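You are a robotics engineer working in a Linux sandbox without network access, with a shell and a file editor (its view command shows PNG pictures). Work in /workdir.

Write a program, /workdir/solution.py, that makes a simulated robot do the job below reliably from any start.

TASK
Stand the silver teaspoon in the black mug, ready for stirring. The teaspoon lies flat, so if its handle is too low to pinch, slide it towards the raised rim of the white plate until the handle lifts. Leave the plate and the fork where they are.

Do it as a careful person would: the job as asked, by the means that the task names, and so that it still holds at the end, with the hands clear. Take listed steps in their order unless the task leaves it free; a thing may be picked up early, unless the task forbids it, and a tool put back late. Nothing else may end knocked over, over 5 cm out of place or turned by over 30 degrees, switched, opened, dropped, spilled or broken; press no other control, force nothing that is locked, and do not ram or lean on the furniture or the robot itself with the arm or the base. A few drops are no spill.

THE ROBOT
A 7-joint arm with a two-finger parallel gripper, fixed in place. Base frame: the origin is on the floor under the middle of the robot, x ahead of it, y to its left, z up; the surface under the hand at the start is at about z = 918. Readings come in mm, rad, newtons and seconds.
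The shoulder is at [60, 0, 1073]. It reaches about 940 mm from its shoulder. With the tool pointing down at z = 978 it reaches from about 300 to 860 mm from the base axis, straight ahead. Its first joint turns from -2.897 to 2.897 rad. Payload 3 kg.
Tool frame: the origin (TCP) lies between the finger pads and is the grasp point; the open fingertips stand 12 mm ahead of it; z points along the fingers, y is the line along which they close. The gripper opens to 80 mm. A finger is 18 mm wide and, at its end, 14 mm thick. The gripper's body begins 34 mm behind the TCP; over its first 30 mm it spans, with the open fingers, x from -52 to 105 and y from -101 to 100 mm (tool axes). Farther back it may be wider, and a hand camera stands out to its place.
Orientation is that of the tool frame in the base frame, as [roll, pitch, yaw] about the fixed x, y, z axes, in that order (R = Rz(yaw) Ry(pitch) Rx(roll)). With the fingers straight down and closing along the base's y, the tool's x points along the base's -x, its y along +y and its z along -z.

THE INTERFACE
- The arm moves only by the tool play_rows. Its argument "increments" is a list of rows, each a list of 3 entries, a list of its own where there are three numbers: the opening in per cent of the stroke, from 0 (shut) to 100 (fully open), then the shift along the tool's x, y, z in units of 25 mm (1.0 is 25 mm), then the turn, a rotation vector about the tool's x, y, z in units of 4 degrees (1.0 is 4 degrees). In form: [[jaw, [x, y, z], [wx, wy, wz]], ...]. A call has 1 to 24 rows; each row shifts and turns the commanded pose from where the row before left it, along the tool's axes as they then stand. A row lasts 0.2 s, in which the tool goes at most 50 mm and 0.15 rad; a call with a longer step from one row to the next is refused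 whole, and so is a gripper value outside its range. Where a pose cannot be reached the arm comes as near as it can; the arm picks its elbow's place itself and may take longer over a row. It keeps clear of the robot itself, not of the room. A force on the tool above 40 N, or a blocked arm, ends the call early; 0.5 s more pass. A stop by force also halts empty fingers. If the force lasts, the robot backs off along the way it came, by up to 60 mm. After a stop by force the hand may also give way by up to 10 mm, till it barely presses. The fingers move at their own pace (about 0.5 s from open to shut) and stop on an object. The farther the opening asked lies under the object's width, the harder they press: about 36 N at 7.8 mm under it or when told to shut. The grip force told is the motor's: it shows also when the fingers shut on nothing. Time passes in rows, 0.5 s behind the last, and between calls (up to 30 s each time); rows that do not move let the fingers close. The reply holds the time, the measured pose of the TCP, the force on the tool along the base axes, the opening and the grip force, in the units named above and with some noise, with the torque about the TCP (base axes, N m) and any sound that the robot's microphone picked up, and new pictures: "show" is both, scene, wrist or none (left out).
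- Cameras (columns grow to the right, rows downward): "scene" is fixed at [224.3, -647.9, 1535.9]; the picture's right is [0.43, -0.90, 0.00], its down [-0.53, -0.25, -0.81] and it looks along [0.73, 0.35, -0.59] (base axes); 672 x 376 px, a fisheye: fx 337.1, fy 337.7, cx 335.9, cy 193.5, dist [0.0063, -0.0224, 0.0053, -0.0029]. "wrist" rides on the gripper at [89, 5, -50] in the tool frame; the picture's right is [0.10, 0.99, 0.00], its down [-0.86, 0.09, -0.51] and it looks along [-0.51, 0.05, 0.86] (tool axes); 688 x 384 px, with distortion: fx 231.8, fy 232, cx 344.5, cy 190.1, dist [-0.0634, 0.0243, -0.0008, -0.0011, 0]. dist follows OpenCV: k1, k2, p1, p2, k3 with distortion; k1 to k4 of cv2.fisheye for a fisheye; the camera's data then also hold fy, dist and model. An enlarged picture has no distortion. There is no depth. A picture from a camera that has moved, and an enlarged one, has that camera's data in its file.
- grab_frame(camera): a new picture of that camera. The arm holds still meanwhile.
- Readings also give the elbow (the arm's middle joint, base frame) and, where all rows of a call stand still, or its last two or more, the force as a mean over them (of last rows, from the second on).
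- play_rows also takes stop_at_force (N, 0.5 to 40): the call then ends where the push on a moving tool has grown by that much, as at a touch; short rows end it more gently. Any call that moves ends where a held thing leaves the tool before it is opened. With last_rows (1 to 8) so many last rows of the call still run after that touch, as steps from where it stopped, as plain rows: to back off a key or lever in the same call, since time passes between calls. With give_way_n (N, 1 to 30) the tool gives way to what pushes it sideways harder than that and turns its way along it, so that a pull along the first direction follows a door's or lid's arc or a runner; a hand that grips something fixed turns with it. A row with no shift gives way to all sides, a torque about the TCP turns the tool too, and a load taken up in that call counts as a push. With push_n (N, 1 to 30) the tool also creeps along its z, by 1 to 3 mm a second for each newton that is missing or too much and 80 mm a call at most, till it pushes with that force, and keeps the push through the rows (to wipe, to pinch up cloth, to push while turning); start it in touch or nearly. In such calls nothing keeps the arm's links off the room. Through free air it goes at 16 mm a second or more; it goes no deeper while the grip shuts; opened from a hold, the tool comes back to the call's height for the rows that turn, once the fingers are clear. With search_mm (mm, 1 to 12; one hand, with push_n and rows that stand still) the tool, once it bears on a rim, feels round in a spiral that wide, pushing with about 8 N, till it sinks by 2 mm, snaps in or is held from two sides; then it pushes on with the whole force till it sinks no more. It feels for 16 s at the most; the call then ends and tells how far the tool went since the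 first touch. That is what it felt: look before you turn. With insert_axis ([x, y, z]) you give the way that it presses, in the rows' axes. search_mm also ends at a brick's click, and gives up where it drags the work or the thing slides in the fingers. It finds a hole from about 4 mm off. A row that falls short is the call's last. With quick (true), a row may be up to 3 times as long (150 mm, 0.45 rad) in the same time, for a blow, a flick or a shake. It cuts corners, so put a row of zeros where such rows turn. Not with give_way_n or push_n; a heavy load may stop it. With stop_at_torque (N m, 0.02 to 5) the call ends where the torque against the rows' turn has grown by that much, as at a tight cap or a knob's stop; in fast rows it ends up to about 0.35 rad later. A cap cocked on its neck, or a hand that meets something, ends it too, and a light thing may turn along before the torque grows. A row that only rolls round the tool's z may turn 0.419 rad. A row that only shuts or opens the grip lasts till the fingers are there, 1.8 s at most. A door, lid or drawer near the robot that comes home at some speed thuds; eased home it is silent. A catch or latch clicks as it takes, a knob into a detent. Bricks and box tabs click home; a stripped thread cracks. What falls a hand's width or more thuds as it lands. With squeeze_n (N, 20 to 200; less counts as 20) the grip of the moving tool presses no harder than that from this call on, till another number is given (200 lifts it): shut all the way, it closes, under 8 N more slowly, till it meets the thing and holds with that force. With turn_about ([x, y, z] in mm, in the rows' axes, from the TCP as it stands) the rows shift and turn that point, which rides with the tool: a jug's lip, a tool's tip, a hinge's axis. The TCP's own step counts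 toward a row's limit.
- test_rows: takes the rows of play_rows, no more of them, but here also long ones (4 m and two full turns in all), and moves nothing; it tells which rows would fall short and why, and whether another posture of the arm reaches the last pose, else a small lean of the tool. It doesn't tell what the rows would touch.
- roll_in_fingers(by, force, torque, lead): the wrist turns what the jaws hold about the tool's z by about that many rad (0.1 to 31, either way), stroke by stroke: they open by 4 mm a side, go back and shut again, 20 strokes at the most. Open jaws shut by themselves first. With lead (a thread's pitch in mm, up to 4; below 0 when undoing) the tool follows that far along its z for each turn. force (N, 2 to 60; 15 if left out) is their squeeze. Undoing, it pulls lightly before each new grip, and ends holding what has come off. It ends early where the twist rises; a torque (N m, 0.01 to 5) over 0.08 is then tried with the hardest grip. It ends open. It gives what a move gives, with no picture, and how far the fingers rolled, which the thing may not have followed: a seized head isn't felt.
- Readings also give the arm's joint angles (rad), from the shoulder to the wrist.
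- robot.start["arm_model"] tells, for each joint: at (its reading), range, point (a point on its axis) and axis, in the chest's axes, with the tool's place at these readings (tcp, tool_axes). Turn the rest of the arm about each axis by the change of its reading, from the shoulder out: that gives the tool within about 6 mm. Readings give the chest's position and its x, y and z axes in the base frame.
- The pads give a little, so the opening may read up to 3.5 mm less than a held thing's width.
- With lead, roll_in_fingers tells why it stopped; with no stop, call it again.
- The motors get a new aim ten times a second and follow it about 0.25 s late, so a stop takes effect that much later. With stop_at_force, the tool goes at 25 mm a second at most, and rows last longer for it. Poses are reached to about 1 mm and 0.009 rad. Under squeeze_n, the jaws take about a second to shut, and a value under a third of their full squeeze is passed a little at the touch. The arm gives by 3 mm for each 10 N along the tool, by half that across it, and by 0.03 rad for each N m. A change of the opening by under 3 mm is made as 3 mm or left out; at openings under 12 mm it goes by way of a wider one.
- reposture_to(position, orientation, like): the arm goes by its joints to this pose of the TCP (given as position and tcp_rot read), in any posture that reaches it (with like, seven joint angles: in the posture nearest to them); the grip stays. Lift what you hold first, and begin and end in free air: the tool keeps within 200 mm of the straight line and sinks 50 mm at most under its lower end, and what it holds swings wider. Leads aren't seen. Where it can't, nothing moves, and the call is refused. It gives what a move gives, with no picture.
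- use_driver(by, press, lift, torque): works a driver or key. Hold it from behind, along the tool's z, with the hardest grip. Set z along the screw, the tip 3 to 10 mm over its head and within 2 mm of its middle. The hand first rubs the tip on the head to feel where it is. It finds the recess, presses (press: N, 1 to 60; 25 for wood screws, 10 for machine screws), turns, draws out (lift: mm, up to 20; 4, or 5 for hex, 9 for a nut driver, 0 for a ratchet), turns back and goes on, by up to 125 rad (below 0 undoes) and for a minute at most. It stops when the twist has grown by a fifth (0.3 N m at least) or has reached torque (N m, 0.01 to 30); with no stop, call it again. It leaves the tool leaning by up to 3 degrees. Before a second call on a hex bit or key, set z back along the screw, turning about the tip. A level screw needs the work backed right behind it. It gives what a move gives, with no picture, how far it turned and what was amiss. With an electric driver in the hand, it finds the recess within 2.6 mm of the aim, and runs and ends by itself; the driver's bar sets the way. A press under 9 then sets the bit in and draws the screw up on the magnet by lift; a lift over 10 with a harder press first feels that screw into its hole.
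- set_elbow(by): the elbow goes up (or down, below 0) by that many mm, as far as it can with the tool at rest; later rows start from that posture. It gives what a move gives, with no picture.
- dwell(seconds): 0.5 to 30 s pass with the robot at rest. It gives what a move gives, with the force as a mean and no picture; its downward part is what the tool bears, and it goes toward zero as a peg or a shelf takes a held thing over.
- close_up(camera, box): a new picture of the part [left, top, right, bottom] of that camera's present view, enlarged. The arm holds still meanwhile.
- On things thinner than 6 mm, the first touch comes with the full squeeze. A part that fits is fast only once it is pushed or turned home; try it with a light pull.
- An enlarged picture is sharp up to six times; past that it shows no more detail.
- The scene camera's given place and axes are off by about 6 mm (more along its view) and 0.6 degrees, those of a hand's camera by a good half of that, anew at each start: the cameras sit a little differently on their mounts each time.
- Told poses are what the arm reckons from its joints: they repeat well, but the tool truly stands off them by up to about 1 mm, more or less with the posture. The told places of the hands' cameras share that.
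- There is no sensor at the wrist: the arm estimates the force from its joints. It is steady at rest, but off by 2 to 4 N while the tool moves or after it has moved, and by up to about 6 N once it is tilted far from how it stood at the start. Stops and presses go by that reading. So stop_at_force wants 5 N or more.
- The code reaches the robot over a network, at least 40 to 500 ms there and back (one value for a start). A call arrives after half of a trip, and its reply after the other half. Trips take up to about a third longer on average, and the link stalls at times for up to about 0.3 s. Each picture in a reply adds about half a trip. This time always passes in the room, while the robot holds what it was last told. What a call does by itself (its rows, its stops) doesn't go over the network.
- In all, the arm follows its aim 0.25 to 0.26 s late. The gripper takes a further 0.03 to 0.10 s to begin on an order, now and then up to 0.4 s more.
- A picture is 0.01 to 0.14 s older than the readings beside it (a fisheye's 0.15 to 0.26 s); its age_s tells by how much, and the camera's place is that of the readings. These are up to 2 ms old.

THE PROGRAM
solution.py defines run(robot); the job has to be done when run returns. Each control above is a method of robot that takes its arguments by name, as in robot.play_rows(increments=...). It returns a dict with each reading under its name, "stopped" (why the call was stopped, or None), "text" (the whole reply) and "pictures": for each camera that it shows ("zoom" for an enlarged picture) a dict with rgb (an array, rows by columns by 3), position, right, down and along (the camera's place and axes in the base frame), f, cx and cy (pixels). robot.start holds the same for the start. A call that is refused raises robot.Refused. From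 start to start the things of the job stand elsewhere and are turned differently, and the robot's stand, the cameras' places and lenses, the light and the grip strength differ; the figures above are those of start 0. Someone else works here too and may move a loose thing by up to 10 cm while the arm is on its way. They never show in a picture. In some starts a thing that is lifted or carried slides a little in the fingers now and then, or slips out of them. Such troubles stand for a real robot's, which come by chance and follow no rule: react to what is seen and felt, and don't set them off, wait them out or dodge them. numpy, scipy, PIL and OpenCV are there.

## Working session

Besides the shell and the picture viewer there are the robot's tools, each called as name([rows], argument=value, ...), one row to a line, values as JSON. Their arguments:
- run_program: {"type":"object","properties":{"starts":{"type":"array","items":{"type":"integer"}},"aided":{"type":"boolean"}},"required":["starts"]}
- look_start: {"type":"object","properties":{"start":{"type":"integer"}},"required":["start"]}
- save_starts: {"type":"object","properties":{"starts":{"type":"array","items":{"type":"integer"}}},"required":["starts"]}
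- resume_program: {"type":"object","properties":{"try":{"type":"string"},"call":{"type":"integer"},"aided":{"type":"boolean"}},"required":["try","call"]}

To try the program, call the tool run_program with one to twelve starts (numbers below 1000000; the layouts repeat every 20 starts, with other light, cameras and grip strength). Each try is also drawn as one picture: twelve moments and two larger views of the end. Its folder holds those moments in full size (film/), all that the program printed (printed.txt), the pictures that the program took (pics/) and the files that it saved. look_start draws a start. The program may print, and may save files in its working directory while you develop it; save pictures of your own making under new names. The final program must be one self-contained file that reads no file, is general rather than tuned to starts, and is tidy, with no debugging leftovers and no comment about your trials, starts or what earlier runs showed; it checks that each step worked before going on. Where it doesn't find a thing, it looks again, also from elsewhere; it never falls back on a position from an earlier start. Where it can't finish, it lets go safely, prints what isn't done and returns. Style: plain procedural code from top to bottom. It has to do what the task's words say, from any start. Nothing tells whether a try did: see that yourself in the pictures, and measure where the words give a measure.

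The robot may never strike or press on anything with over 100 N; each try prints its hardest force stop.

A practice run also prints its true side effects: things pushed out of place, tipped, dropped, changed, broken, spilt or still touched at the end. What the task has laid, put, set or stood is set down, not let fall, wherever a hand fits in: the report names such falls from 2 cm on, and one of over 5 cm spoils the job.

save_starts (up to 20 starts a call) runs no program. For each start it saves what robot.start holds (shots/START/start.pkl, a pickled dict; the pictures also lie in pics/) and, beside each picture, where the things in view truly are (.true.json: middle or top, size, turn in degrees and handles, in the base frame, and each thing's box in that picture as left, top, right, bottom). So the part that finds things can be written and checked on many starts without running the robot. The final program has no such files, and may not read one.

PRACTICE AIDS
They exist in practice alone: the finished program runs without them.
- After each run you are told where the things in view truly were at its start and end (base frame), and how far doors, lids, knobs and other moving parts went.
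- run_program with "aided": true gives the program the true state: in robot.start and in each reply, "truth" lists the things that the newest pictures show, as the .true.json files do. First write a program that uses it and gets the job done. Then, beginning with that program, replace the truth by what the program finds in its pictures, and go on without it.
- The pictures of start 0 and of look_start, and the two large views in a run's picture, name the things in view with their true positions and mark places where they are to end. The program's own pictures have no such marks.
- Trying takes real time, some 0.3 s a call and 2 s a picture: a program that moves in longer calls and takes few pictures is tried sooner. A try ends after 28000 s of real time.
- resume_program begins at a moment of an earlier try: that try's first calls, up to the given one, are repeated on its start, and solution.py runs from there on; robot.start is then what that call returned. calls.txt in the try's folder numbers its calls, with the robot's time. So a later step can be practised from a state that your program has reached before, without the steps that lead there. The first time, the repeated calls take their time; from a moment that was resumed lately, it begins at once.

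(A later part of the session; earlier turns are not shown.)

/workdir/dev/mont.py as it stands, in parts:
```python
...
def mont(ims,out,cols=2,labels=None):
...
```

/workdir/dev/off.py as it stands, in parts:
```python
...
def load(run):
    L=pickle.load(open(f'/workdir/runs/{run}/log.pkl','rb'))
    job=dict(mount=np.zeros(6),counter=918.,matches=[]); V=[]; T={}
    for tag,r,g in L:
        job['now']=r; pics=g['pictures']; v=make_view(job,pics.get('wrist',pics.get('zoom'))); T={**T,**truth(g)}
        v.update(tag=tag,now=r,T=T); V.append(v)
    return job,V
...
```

View /workdir/pics/m.png

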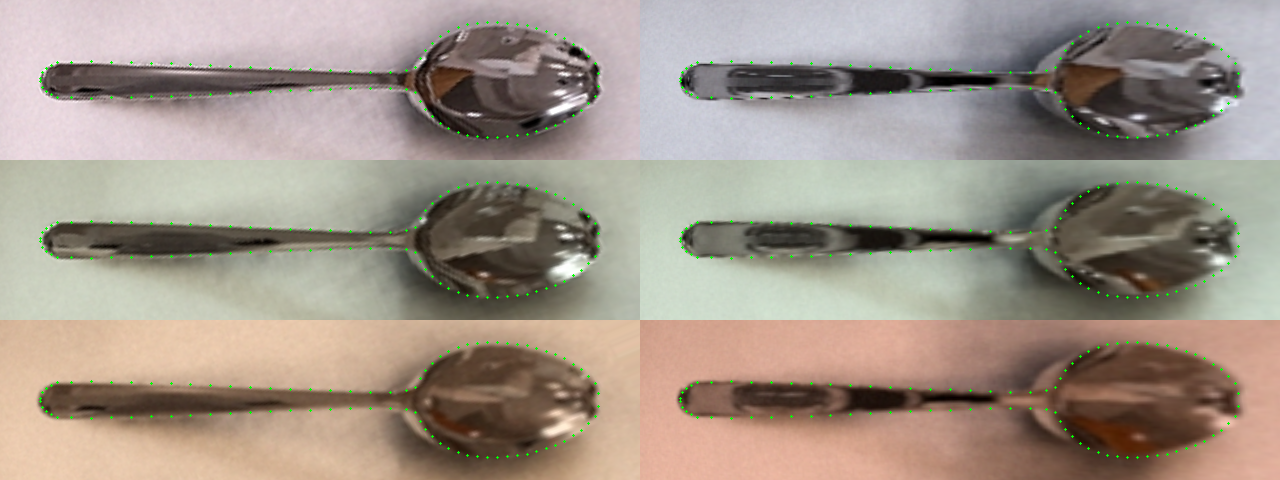

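```bash
cd /workdir; ls; ls dev runs; cat dev/p1_head.py dev/p2_arm.py
```

```text
dev
pics
runs
shots
solution.py
start0
dev:
aided.py
base.py
data.py
exp.py
kin.py
mont.py
mv.py
off.py
p1_head.py
p2_arm.py
p3_cam.py
p4_fit.py
t.py

runs:
002_start2
003_start2
005_start2
006_start2
007_start2
008_start0
008_start2
008_start7
009_start0
009_start1
009_start10
009_start13
009_start7
009_start9
010_start1
010_start7
010_start9
011_start0
011_start17
011_start19
011_start7
011_start8
011_start9
"""Stand the teaspoon, bowl down, in the mug.

The wrist camera finds the plate, the spoon and the mug. A handle that lies too low is slid up over
the plate's rim; the spoon is then pinched near the handle's end, turned upright and set down on
the bottom of the mug. Lengths are in mm, angles in degrees and joint angles in rad.
"""
import cv2
import numpy as np
from scipy import ndimage
from scipy.optimize import least_squares, minimize
from scipy.spatial.transform import Rotation

UP = np.array([0.0, 0.0, 1.0])
FINGERTIP = 12.3        # how far the fingertips stand ahead of the TCP
COUNTER_GUESS = 918.0   # only the first guess of the height fit


# ---------------------------------------------------------------- geometry

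def turn(axis, degrees):
    return Rotation.from_euler(axis, degrees, degrees=True).as_matrix()


def heading(degrees):
    return np.array([np.cos(np.radians(degrees)), np.sin(np.radians(degrees)), 0.0])


def bearing(vector):
    return np.degrees(np.arctan2(vector[1], vector[0]))


def wrap(degrees):
    return (degrees + 180) % 360 - 180


def apart(a, b):
    """Level distance between points."""
    return np.linalg.norm((np.asarray(a) - b)[..., :2], axis=-1)


def angle_between(A, B):
    return np.degrees(Rotation.from_matrix(A.T @ B).magnitude())


def tool_frame(azimuth, tilt=0.0, flipped=False):
    """Fingers tilted from straight down towards azimuth; the camera is behind them, or ahead if flipped."""
    return turn("z", azimuth) @ turn("y", 180 - tilt) @ turn("z", 180 if flipped else 0)


# ---------------------------------------------------------------- arm

def arm_pose(job, joints):
    """TCP, tool frame, and a point on and the direction of each joint's axis."""
    model = job["robot"].start["arm_model"]
    R, shift = np.eye(3), np.array(job["robot"].start["chest position"], float)
    points, axes = [], []
    for axis, point, angle in zip(np.array(model["axis"]), np.array(model["point"]), joints - np.array(model["at"])):
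        points.append(R @ point + shift)
        axes.append(R @ axis)
        step = cv2.Rodrigues(axis * angle)[0]
        shift = shift + R @ (point - step @ point)
        R = R @ step
    frame = Rotation.from_matrix(R @ np.array(model["tool_axes"]).T).as_matrix()
    return R @ model["tcp"] + shift, frame, np.array(points), np.array(axes)


def solve_arm(job, p, R, seed):
    """Joints near seed that reach the pose well inside their ranges, or None."""
    low, high = np.array(job["robot"].start["arm_model"]["range"]).T
    low, high = low + 0.13, high - 0.13
    low[2], high[2] = -0.6, 0.6     # elbow up
    low[3], low[5] = 0.65, 0.3      # elbow and wrist never stretched straight
    joints = np.clip(seed, low, high)
    for _ in range(50):
        at, frame, points, axes = arm_pose(job, joints)
        error = np.r_[p - at, 300 * Rotation.from_matrix(R @ frame.T).as_rotvec()]
        if np.linalg.norm(error) < 1:
            return joints
        J = np.vstack([np.cross(axes, at - points).T, 300 * axes.T])
        ease = np.array([1, 1, 0.1, 1, 1, 1, 1])
        for _ in range(2):
            step = ease * (J.T @ np.linalg.solve((J * ease) @ J.T + 100 * np.eye(6), error))
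            ease = ease * ~(((joints <= low) & (step < 0)) | ((joints >= high) & (step > 0)))
        joints = np.clip(joints + step / max(1, np.abs(step).max() / 0.4), low, high)
    return None


def posture(job, poses):
    """Joints for the first pose from which the others follow in turn; the nearest to the present ones."""
    now = np.array(job["now"]["joint angles"])
    swing = np.radians(bearing(poses[0][0]))
    found = []
    for seed in [now] + [[swing, 0, 0, 2.3, 0, 0.9, roll] for roll in (-2.7, -0.8, 1.1)]:
        first = joints = solve_arm(job, *poses[0], seed)
        for p, R in poses[1:]:
            joints = None if joints is None else solve_arm(job, p, R, joints)
        if joints is not None:
            found.append(first)
    return min(found, key=lambda joints: np.linalg.norm(joints - now), default=None)


def tool(job):
    return np.array(job["now"]["position"], float), Rotation.from_euler("xyz", job["now"]["tcp_rot"]).as_matrix()


def follow(job, poses, step=30.0, twist=7.0, **options):
    """Move through the poses, at most step mm and twist degrees a row. True if the tool got there."""
    p, R = tool(job)
    rows = []
    for goal, frame in poses:
        spin = Rotation.from_matrix(R.T @ frame).as_rotvec()
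        count = int(np.ceil(max(1, np.linalg.norm(goal - p) / step, np.degrees(np.linalg.norm(spin)) / twist)))
        for _ in range(count):
            rows.append([job["gap"] / 0.8, (R.T @ (goal - p) / count / 25).tolist(),
                         (np.degrees(spin) / count / 4).tolist()])
            R = R @ Rotation.from_rotvec(spin / count).as_matrix()
        p = goal
    for first in range(0, len(rows), 24):
        job["now"] = job["robot"].play_rows(increments=rows[first:first + 24], **options)
        if job["now"]["stopped"]:
            return False
    at, frame = tool(job)
    return np.linalg.norm(at - p) < 5 and angle_between(frame, R) < 3


def shift_by(job, offset, **options):
    p, R = tool(job)
    return follow(job, [(p + offset, R)], **options)


def set_gap(job, gap):
    job["gap"] = gap
    shift_by(job, np.zeros(3))


def travel(job, p, R, joints=None):
    """Go straight to p, turning the tool the way round that the joints allow."""
    joints = posture(job, [(p, R)]) if joints is None else joints
    if joints is None:
        return False
    start, now = tool(job)[0], np.array(job["now"]["joint angles"])
    count = int(max(np.linalg.norm(p - start) / 30, np.linalg.norm(joints - now) / 0.12)) + 1
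    way = [(start + (p - start) * t, arm_pose(job, now + (joints - now) * t)[1]) for t in np.arange(1, count) / count]
    return follow(job, way + [(p, R)], step=35, twist=8)
```

```bash
cd /workdir; cat dev/p3_cam.py dev/p4_fit.py
```

```text
# ---------------------------------------------------------------- camera

def make_view(job, picture):
    view = {"fy": picture["f"], "dist": np.zeros(5), **picture}
    view["axes"] = np.array([picture["right"], picture["down"], picture["along"]])
    view["light"] = np.log(picture["rgb"].astype(np.float32).mean(axis=2) + 20)
    view["slopes"] = {}
    view["clear"] = np.ones(view["light"].shape, np.float32)
    p, R = tool(job)
    inner = job["now"]["gripper_width"] / 2
    for side in (-1, 1):
        finger = [(x, side * (inner + y), z) for x in (-14, 14) for y, z in ((-3, 15), (19, 15), (3, -25), (34, -25))]
        pixels = project(job, view, p + np.array(finger) @ R.T)[0]
        cv2.fillConvexPoly(view["clear"], cv2.convexHull(pixels.astype(np.int32)), 0)
    return view


def look(job):
    return make_view(job, job["robot"].grab_frame(camera="wrist")["pictures"]["wrist"])


def camera_pose(job, view):
    """The camera's place and axes, corrected by the fitted error of its mount."""
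    return view["position"] + job["mount"][:3] @ view["axes"], cv2.Rodrigues(job["mount"][3:])[0] @ view["axes"]


def project(job, view, points):
    """Pixels of base-frame points, and whether they are in the picture."""
    eye, axes = camera_pose(job, view)
    local = (points - eye) @ axes.T
    depth = np.maximum(local[..., 2], 1)
    x, y = local[..., 0] / depth, local[..., 1] / depth
    k1, k2, p1, p2, k3 = view["dist"]
    r2 = np.minimum(x * x + y * y, 3.5)
    gain = 1 + r2 * (k1 + r2 * (k2 + r2 * k3))
    u = view["cx"] + view["f"] * (x * gain + 2 * p1 * x * y + p2 * (r2 + 2 * x * x))
    v = view["cy"] + view["fy"] * (y * gain + 2 * p2 * x * y + p1 * (r2 + 2 * y * y))
    rows, columns = view["light"].shape
    return np.stack([u, v], -1), (depth > 1) & (r2 < 3.5) & (u > 1) & (u < columns - 2) & (v > 1) & (v < rows - 2)


def sample(image, pixels):
    grid = np.clip(pixels, -9, 9999).astype(np.float32).reshape(-1, pixels.shape[-2], 2)
    values = cv2.remap(image, grid, None, cv2.INTER_LINEAR, borderMode=cv2.BORDER_REPLICATE)
    return values.reshape(pixels.shape[:-1] + image.shape[2:])


def seen_at(job, view, points, layer="light"):
    """What the picture shows at the points, and whether they are in view and not behind a finger."""
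    pixels, inside = project(job, view, points)
    return sample(view[layer], pixels), inside & (sample(view["clear"], pixels) > 0.9)


def level_grid(centre, half, pitch, height):
    steps = np.arange(-half, half + 1e-6, pitch)
    x, y = np.meshgrid(centre[0] + steps, centre[1] + steps, indexing="ij")
    return np.dstack([x, y, np.full_like(x, height)])


def aim_point(job, view):
    """Where the middle of the picture meets the counter."""
    return view["position"] + view["along"] * (view["position"][2] - job["counter"]) / max(-view["along"][2], 0.5)


def match_speckles(job, first, second):
    """Sight lines of both cameras to the same patches of the counter."""
    pitch, half, slack = 1.25, 18, 20
    grid = level_grid((aim_point(job, first) + aim_point(job, second)) / 2, 320, pitch, job["counter"])
    tops, usable = [], True
    for view in (first, second):
        light, seen = seen_at(job, view, grid)
        tops.append(cv2.GaussianBlur(light, (0, 0), 1) - cv2.GaussianBlur(light, (0, 0), 3.5))
        smooth = cv2.GaussianBlur(light, (0, 0), 3)
        even = ndimage.maximum_filter(smooth, 9) - ndimage.minimum_filter(smooth, 9) < 0.2
        usable = usable & ndimage.minimum_filter(seen & even, 2 * half + 1)
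    pairs = []
    places = range(half + slack, len(grid) - half - slack, 24)
    for i, j in ((i, j) for i in places for j in places if usable[i, j]):
        reach = half + slack
        fit = cv2.matchTemplate(tops[1][i - reach:i + reach + 1, j - reach:j + reach + 1],
                                tops[0][i - half:i + half + 1, j - half:j + half + 1], cv2.TM_CCOEFF_NORMED)
        a, b = np.unravel_index(fit.argmax(), fit.shape)
        if fit[a, b] > 0.7 and 0 < min(a, b) and max(a, b) < 2 * slack and (fit > 0.8 * fit[a, b]).sum() < 16:
            fine = [(line[0] - line[2]) / (2 * (line[0] - 2 * line[1] + line[2]) - 1e-9)
                    for line in (fit[a - 1:a + 2, b], fit[a, b - 1:b + 2])]
            pairs.append([grid[i, j], grid[i, j] + pitch * np.array([a + fine[0] - slack, b + fine[1] - slack, 0])])
    lines = []
    for view, points in zip((first, second), np.reshape(pairs, (-1, 2, 3)).swapaxes(0, 1)):
        eye, axes = camera_pose(job, view)
        lines.append((view, (points - eye) @ axes.T))
    return lines


def calibrate(job, pairs):
    """Fit the counter's height and the camera's mounting error so that all views agree on the speckles."""
    job["matches"] += [match_speckles(job, *pair) for pair in pairs]

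    def misfit(x):
        errors = [x[:3] / 4, x[3:6] / 0.008, [(x[6] - COUNTER_GUESS) / 20]]
        for match in job["matches"]:
            spots = []
            for view, lines in match:
                eye, axes = camera_pose({"mount": x[:6]}, view)
                rays = lines @ axes
                spots.append(eye[:2] + rays[:, :2] * (x[6] - eye[2]) / rays[:, 2:])
            errors.append((spots[0] - spots[1]).ravel())
        return np.concatenate(errors)

    x = np.r_[job["mount"], job["counter"]]
    for loss, scale in (("soft_l1", 2.0), ("cauchy", 1.0)):
        x = least_squares(misfit, x, loss=loss, f_scale=scale, x_scale=[1, 1, 1, 0.003, 0.003, 0.003, 1]).x
    job["mount"], job["counter"] = x[:6], x[6]


# ---------------------------------------------------------------- outlines

# Along the spoon, from the handle's end to the bowl's tip: place, half width, height of edge and of underside.
SPOON = np.array([(-70, 0.0, 3.2, 2.0), (-69, 2.6, 3.1, 1.8), (-66, 4.3, 2.5, 1.0), (-56, 4.6, 1.5, 0.0),
                  (-42, 4.2, 3.0, 1.5), (-20, 3.3, 7.0, 5.5), (10, 2.0, 12.0, 10.5), (20, 2.0, 13.0, 11.5),
                  (24, 3.0, 12.5, 10.5), (26, 7.0, 12.0, 7.0), (30, 11.0, 11.8, 3.0), (36, 13.7, 11.5, 0.5),
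                  (44, 14.5, 11.0, 0.0), (52, 13.7, 10.6, 0.7), (60, 11.0, 10.2, 3.0), (66, 7.3, 10.0, 6.0),
                  (69, 4.0, 10.0, 8.0), (70, 0.0, 10.0, 9.0)])


def spoon_profile(along):
    return [np.interp(along, SPOON[:, 0], column) for column in SPOON.T[1:]]


def spoon_outline():
    """Points on the spoon's edge in its own frame, each paired with a point a little further along the edge."""
    run = np.r_[0, np.cumsum(np.linalg.norm(np.diff(SPOON[:, :2], axis=0), axis=1))]
    steps = np.r_[0.5:8:1.5, 10:92:5, 94:run[-1] - 0.5:2.5][:, None] + [-0.4, 0.4]
    side = np.stack([np.interp(steps, run, column) for column in SPOON.T[:3]], -1)
    return np.concatenate([side, side * [1, -1, 1]])


def spoon_points(poses, local):
    """Points of the spoon's frame at poses (x, y, z, roll, pitch, yaw)."""
    poses = np.atleast_2d(poses)
    points = np.reshape(local, (-1, 3)) @ turn("xyz", poses[:, 3:]).swapaxes(1, 2) + poses[:, None, :3]
    return points.reshape(len(poses), *np.shape(local))


def rim_outline(rims, count=60):
    """Paired points on level circles (x, y, z, radius)."""
    rims = np.atleast_2d(rims)[:, None, None]
    angles = np.arange(count)[:, None] * 2 * np.pi / count + [0, 0.01]
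    return rims[..., :3] + rims[..., 3:] * np.stack([np.cos(angles), np.sin(angles), 0 * angles], -1)


def slopes(light, blur):
    """The brightness gradient, scaled so that a sharp edge reads as its contrast."""
    smooth = cv2.GaussianBlur(light, (0, 0), blur)
    return np.dstack(np.gradient(smooth)[::-1]) * np.float32(2.5 * blur)


def edge_support(job, view, outlines, blur, faint):
    """For each outline point, how well an edge in the picture runs along it (-1 to 1), and whether it is seen."""
    if blur not in view["slopes"]:
        view["slopes"][blur] = np.dstack([slopes(view["light"], blur), view["clear"]])
    pixels, inside = project(job, view, outlines)
    along = pixels[..., 1, :] - pixels[..., 0, :]
    along /= np.linalg.norm(along, axis=-1, keepdims=True) + 1e-9
    du, dv, clear = np.moveaxis(sample(view["slopes"][blur], pixels.mean(axis=-2)), -1, 0)
    across, lengthwise = dv * along[..., 0] - du * along[..., 1], du * along[..., 0] + dv * along[..., 1]
    size = np.hypot(du, dv) + 1e-6
    seen = inside[..., 0] & (clear > 0.9)
    return seen * (np.abs(across) - np.abs(lengthwise)) / (size + faint), seen


def edge_score(job, views, outlines, blur=1.0, faint=0.1):
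    total = 0
    for view in views:
        support, seen = edge_support(job, view, outlines, blur, faint)
        total = total + support.sum(axis=-1) / np.maximum(seen.sum(axis=-1), 0.7 * seen.shape[-1])
    return total / len(views)


def climb(score, start, spread, rounds=8):
    """Search round start for the best score, drawing each round's guesses like the best of the round before."""
    chance = np.random.default_rng(0)
    guesses = start + np.vstack([0 * start, chance.normal(size=(300, len(start))) * spread])
    for _ in range(rounds):
        best = guesses[np.argsort(-score(guesses))[:20]]
        scatter = chance.normal(size=(140, len(best))) @ (best - best.mean(axis=0)) / np.sqrt(len(best))
        guesses = np.vstack([best[:5], best[chance.integers(5, size=140)] + 0.8 * scatter])
    return guesses[np.argmax(score(guesses))]
```

```bash
cd /workdir; cat dev/exp.py; cat dev/off.py dev/data.py dev/mont.py
```

```text
import pickle, builtins
np.set_printoptions(precision=2, suppress=True, linewidth=200)
def print(*a):
    with open('log.txt','a') as f: builtins.print(*a,file=f)
def truth(r): return {t['name']: t for t in r['truth']}
def run(robot):
    job=dict(robot=robot,now=robot.start,gap=80); T=truth(robot.start); log=[('start',robot.start,robot.start)]
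    def look(tag,box=None):
        g=robot.grab_frame(camera='wrist') if box is None else robot.close_up(camera='wrist',box=box)
        t=truth(g); T.update(t); log.append((tag,job['now'],g)); r=job['now']
        p,R=tool(job); s=t.get('teaspoon')
        print('##',tag,r['time_s'],*[(n[:3],*map(int,t[n]['centre']),int(t[n]['yaw']),t[n]['tilt']) for n in ('teaspoon','mug','side plate') if n in t], 'inhand',*([] if s is None else ((R.T@(s['centre']-p)).round(),)), r['gripper_width'], r['stopped'] and 'STOP', np.round(r['joint angles'],1))
    def ck(tag,ok):
        if not ok: print('FAIL',tag,job['now']['stopped'],job['now']['joint angles'])
    azs=(-35,10,55) if bearing(tool(job)[0])<10 else (55,10,-35)
    for az in azs:
        ck('survey',travel(job,heading(az)*390+UP*1250,tool_frame(az/2,-8))); look('survey')
    z=T['side plate']['foot_top_z'][0]
    def at(n):
        c=np.array(T[n]['centre']); c[2]=z
        return c-18*heading(T[n]['yaw']) if n=='mug' else c
    def sight():
        c=at('teaspoon')
        for a in (-35,35):
            a+=bearing(c)/2
            ck('sight',travel(job,c-heading(a)*35+UP*165,tool_frame(a))); look('sight'); look('zoom',[164,60,524,260])
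    m=at('mug'); a=bearing(m)-15
    ck('mugview',travel(job,m-heading(a)*170+UP*240,tool_frame(a,20))); look('mug')
    sight()
    c=at('teaspoon'); yaw=T['teaspoon']['yaw']; u=heading(yaw); R=tool_frame(yaw); pl=at('side plate'); m=at('mug')
    for d in sorted(range(-120,121,10),key=abs):
        G=tool_frame(yaw+d,38,True); g=pl-heading(yaw+d)*119+UP*22
        pts=g+np.array([[0,y,zz] for y in (-100,-50,0,50,100) for zz in (-34,-100)])@G.T
        if apart(pts,m).min()>110 and posture(job,[(g,G),(g+UP*100,G)]) is not None: break
    print('## turn',d)
    g=c+u*3
    ck('a',travel(job,g+UP*130,R)); ck('b',follow(job,[(g+UP*55,R)])); look('hover')
    job['gap']=24; follow(job,[(g+UP*40,R)],step=5)
    follow(job,[(g+UP*24,R)],step=4,stop_at_force=6)
    follow(job,[(g+UP*10,R)],step=.8,stop_at_force=5)
    shift_by(job,UP*1.5); g=tool(job)[0]; set_gap(job,0)
    piv=c+u*45+UP*6; poses=[]; end=pl-heading(yaw+d)*22+UP*6
    for t,a,h in ((0,5,.7),(.25,9,.7),(.5,10,.7),(.75,10,.7),(1,10,.7),(1,8.5,.3)):
        Q=tool_frame(yaw+d*t,-a); poses.append((piv+(end-piv)*t+UP*h+Q@R.T@(g-piv),Q))
    ck('slide',follow(job,poses,step=5,twist=3))
    set_gap(job,24); shift_by(job,UP*40); job['gap']=80; shift_by(job,UP*80)
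    sight()
    c=at('teaspoon'); yaw=T['teaspoon']['yaw']; u=heading(yaw); G=tool_frame(yaw,38,True); g=c-u*52+UP*22
    ck('c',travel(job,g+UP*140,G,posture(job,[(g+UP*140,G),(g,G)])))
    job['gap']=32; ck('d',follow(job,[(g+UP*40,G)])); look('hover2')
    ck('e',follow(job,[(g,G)],step=4,stop_at_force=6)); set_gap(job,0); look('gripped')
    ck('f',follow(job,[(g+UP*20,G),(pl-u*50+UP*140,tool_frame(yaw,0,True))],step=15,twist=5)); look('high')
    m=at('mug'); a=bearing(m)-15; R=tool_frame(a,42)
    if job['now']['gripper_width']>1:
        ck('g',travel(job,pl+UP*180,R)); look('facing')
    if job['now']['gripper_width']>1:
        m=at('mug'); v=(m-pl)/apart(m,pl)
        ck('h',follow(job,[(m-v*130+UP*245,R),(m+UP*245,R)])); look('over')
    if job['now']['gripper_width']>1:
        m=at('mug'); s=np.array(T['teaspoon']['centre'])-tool(job)[0]; lean=np.degrees(np.arctan2(s@heading(a),-s[2])); R=tool_frame(a,42-lean-8); m=m+heading(a)*8
        ck('i',follow(job,[(m+UP*245,R)]))
        ck('j',follow(job,[(m+UP*195,R)],step=5,stop_at_force=7)); look('half')
        ck('k',follow(job,[(m+UP*142,R)],step=5,stop_at_force=7))
        follow(job,[(m+UP*112,R)],step=1,stop_at_force=5); look('down'); print('## height',tool(job)[0][2]-z)
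        set_gap(job,32); shift_by(job,-R[:,2]*50,step=10); job['gap']=80
        ck('mugview',travel(job,m-heading(a)*120+UP*220,tool_frame(a,20))); look('end')
        ck('mugview',travel(job,m-heading(a+45)*120+UP*220,tool_frame(a+45,20))); look('end')
    else:
        job['gap']=80; travel(job,heading(bearing(tool(job)[0]))*390+UP*1250,tool_frame(20,-8)); look('survey'); sight()
    pickle.dump(log, open('log.pkl','wb'))
import sys,pickle,glob,time,os
sys.path.insert(0,'/workdir/dev')
from mont import mont
for f in sorted(glob.glob('/workdir/dev/p[0-9]_*.py')): exec(compile(open(f).read(),f,'exec'))
np.set_printoptions(precision=2, suppress=True, linewidth=200)
def truth(r): return {t['name']: t for t in r['truth']}
def load(run):
    L=pickle.load(open(f'/workdir/runs/{run}/log.pkl','rb'))
    job=dict(mount=np.zeros(6),counter=918.,matches=[]); V=[]; T={}
    for tag,r,g in L:
        job['now']=r; pics=g['pictures']; v=make_view(job,pics.get('wrist',pics.get('zoom'))); T={**T,**truth(g)}
        v.update(tag=tag,now=r,T=T); V.append(v)
    return job,V
def calibrated(run):
    job,V=load(run); f=f'/workdir/runs/{run}/cal.pkl'; f='/tmp/cal_'+run
    if not os.path.exists(f):
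        calibrate(job,[(V[1],V[2]),(V[2],V[3])]); calibrate(job,[(V[4],V[1]),(V[5],V[7]),(V[5],V[2])])
        pickle.dump((job['mount'],job['counter']),open(f,'wb'))
    job['mount'],job['counter']=pickle.load(open(f,'rb'))
    return job,V
import pickle,json,numpy as np
def start(i): return pickle.load(open(f'/workdir/shots/{i}/start.pkl','rb'))
def true(i):
    t={}
    for j in (i%20,i%20+20):
      for c in ('scene','wrist'):
        for th in json.load(open(f'/workdir/shots/{j}/pics/000_{c}.true.json'))['things']:
            t[th['name']]=th
    return t
import sys,cv2,numpy as np
def mont(ims,out,cols=2,labels=None):
    h=max(i.shape[0] for i in ims); w=max(i.shape[1] for i in ims)
    rows=-(-len(ims)//cols); M=np.zeros((rows*h,cols*w,3),np.uint8)
    for k,i in enumerate(ims):
        if i.ndim==2: i=np.dstack([i]*3)
        i=np.ascontiguousarray(i)
        if labels: cv2.putText(i,str(labels[k]),(5,18),0,.55,(0,0,255),2)
        M[k//cols*h:k//cols*h+i.shape[0],k%cols*w:k%cols*w+i.shape[1]]=i
    cv2.imwrite(out,M)
if __name__=='__main__':
    f=sys.argv[3:]
    mont([cv2.imread(x) for x in f],sys.argv[1],int(sys.argv[2]),[x.split('/')[-1] for x in f])
```

```bash
cd /workdir; cat > dev/t.py <<'E'
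from off import *
ims=[];lab=[]
for s in (7,17,19,0):
    job,V=load(f'011_start{s}')
    for k in (1,2,3):
        ims.append(V[k]['rgb'][...,::-1].copy()); lab.append(f'{s}:{k}')
mont(ims,'pics/sv.png',3,lab)
job,V=load('011_start8')
mont([v['rgb'][...,::-1].copy() for v in V[4:] if v['tag']!='zoom'],'pics/sv2.png',3,[v['tag'] for v in V[4:] if v['tag']!='zoom'])
E
cd /workdir && PYTHONPATH=dev python dev/t.py
```

```text
Traceback (most recent call last):
  File "/workdir/dev/t.py", line 1, in <module>
    from off import *
  File "/workdir/dev/off.py", line 3, in <module>
    from mont import mont
  File "/workdir/dev/mont.py", line 1, in <module>
    import sys,cv2,numpy as np
ModuleNotFoundError: No module named 'cv2'
```

View /workdir/pics/sv.png

```text
The path /workdir/pics/sv.png does not exist. Please provide a valid path.
```

View /workdir/pics/sv2.png

```text
The path /workdir/pics/sv2.png does not exist. Please provide a valid path.
```

```bash
cd /workdir; echo $PYTHONPATH; python dev/t.py; nproc
```

```text
2
```

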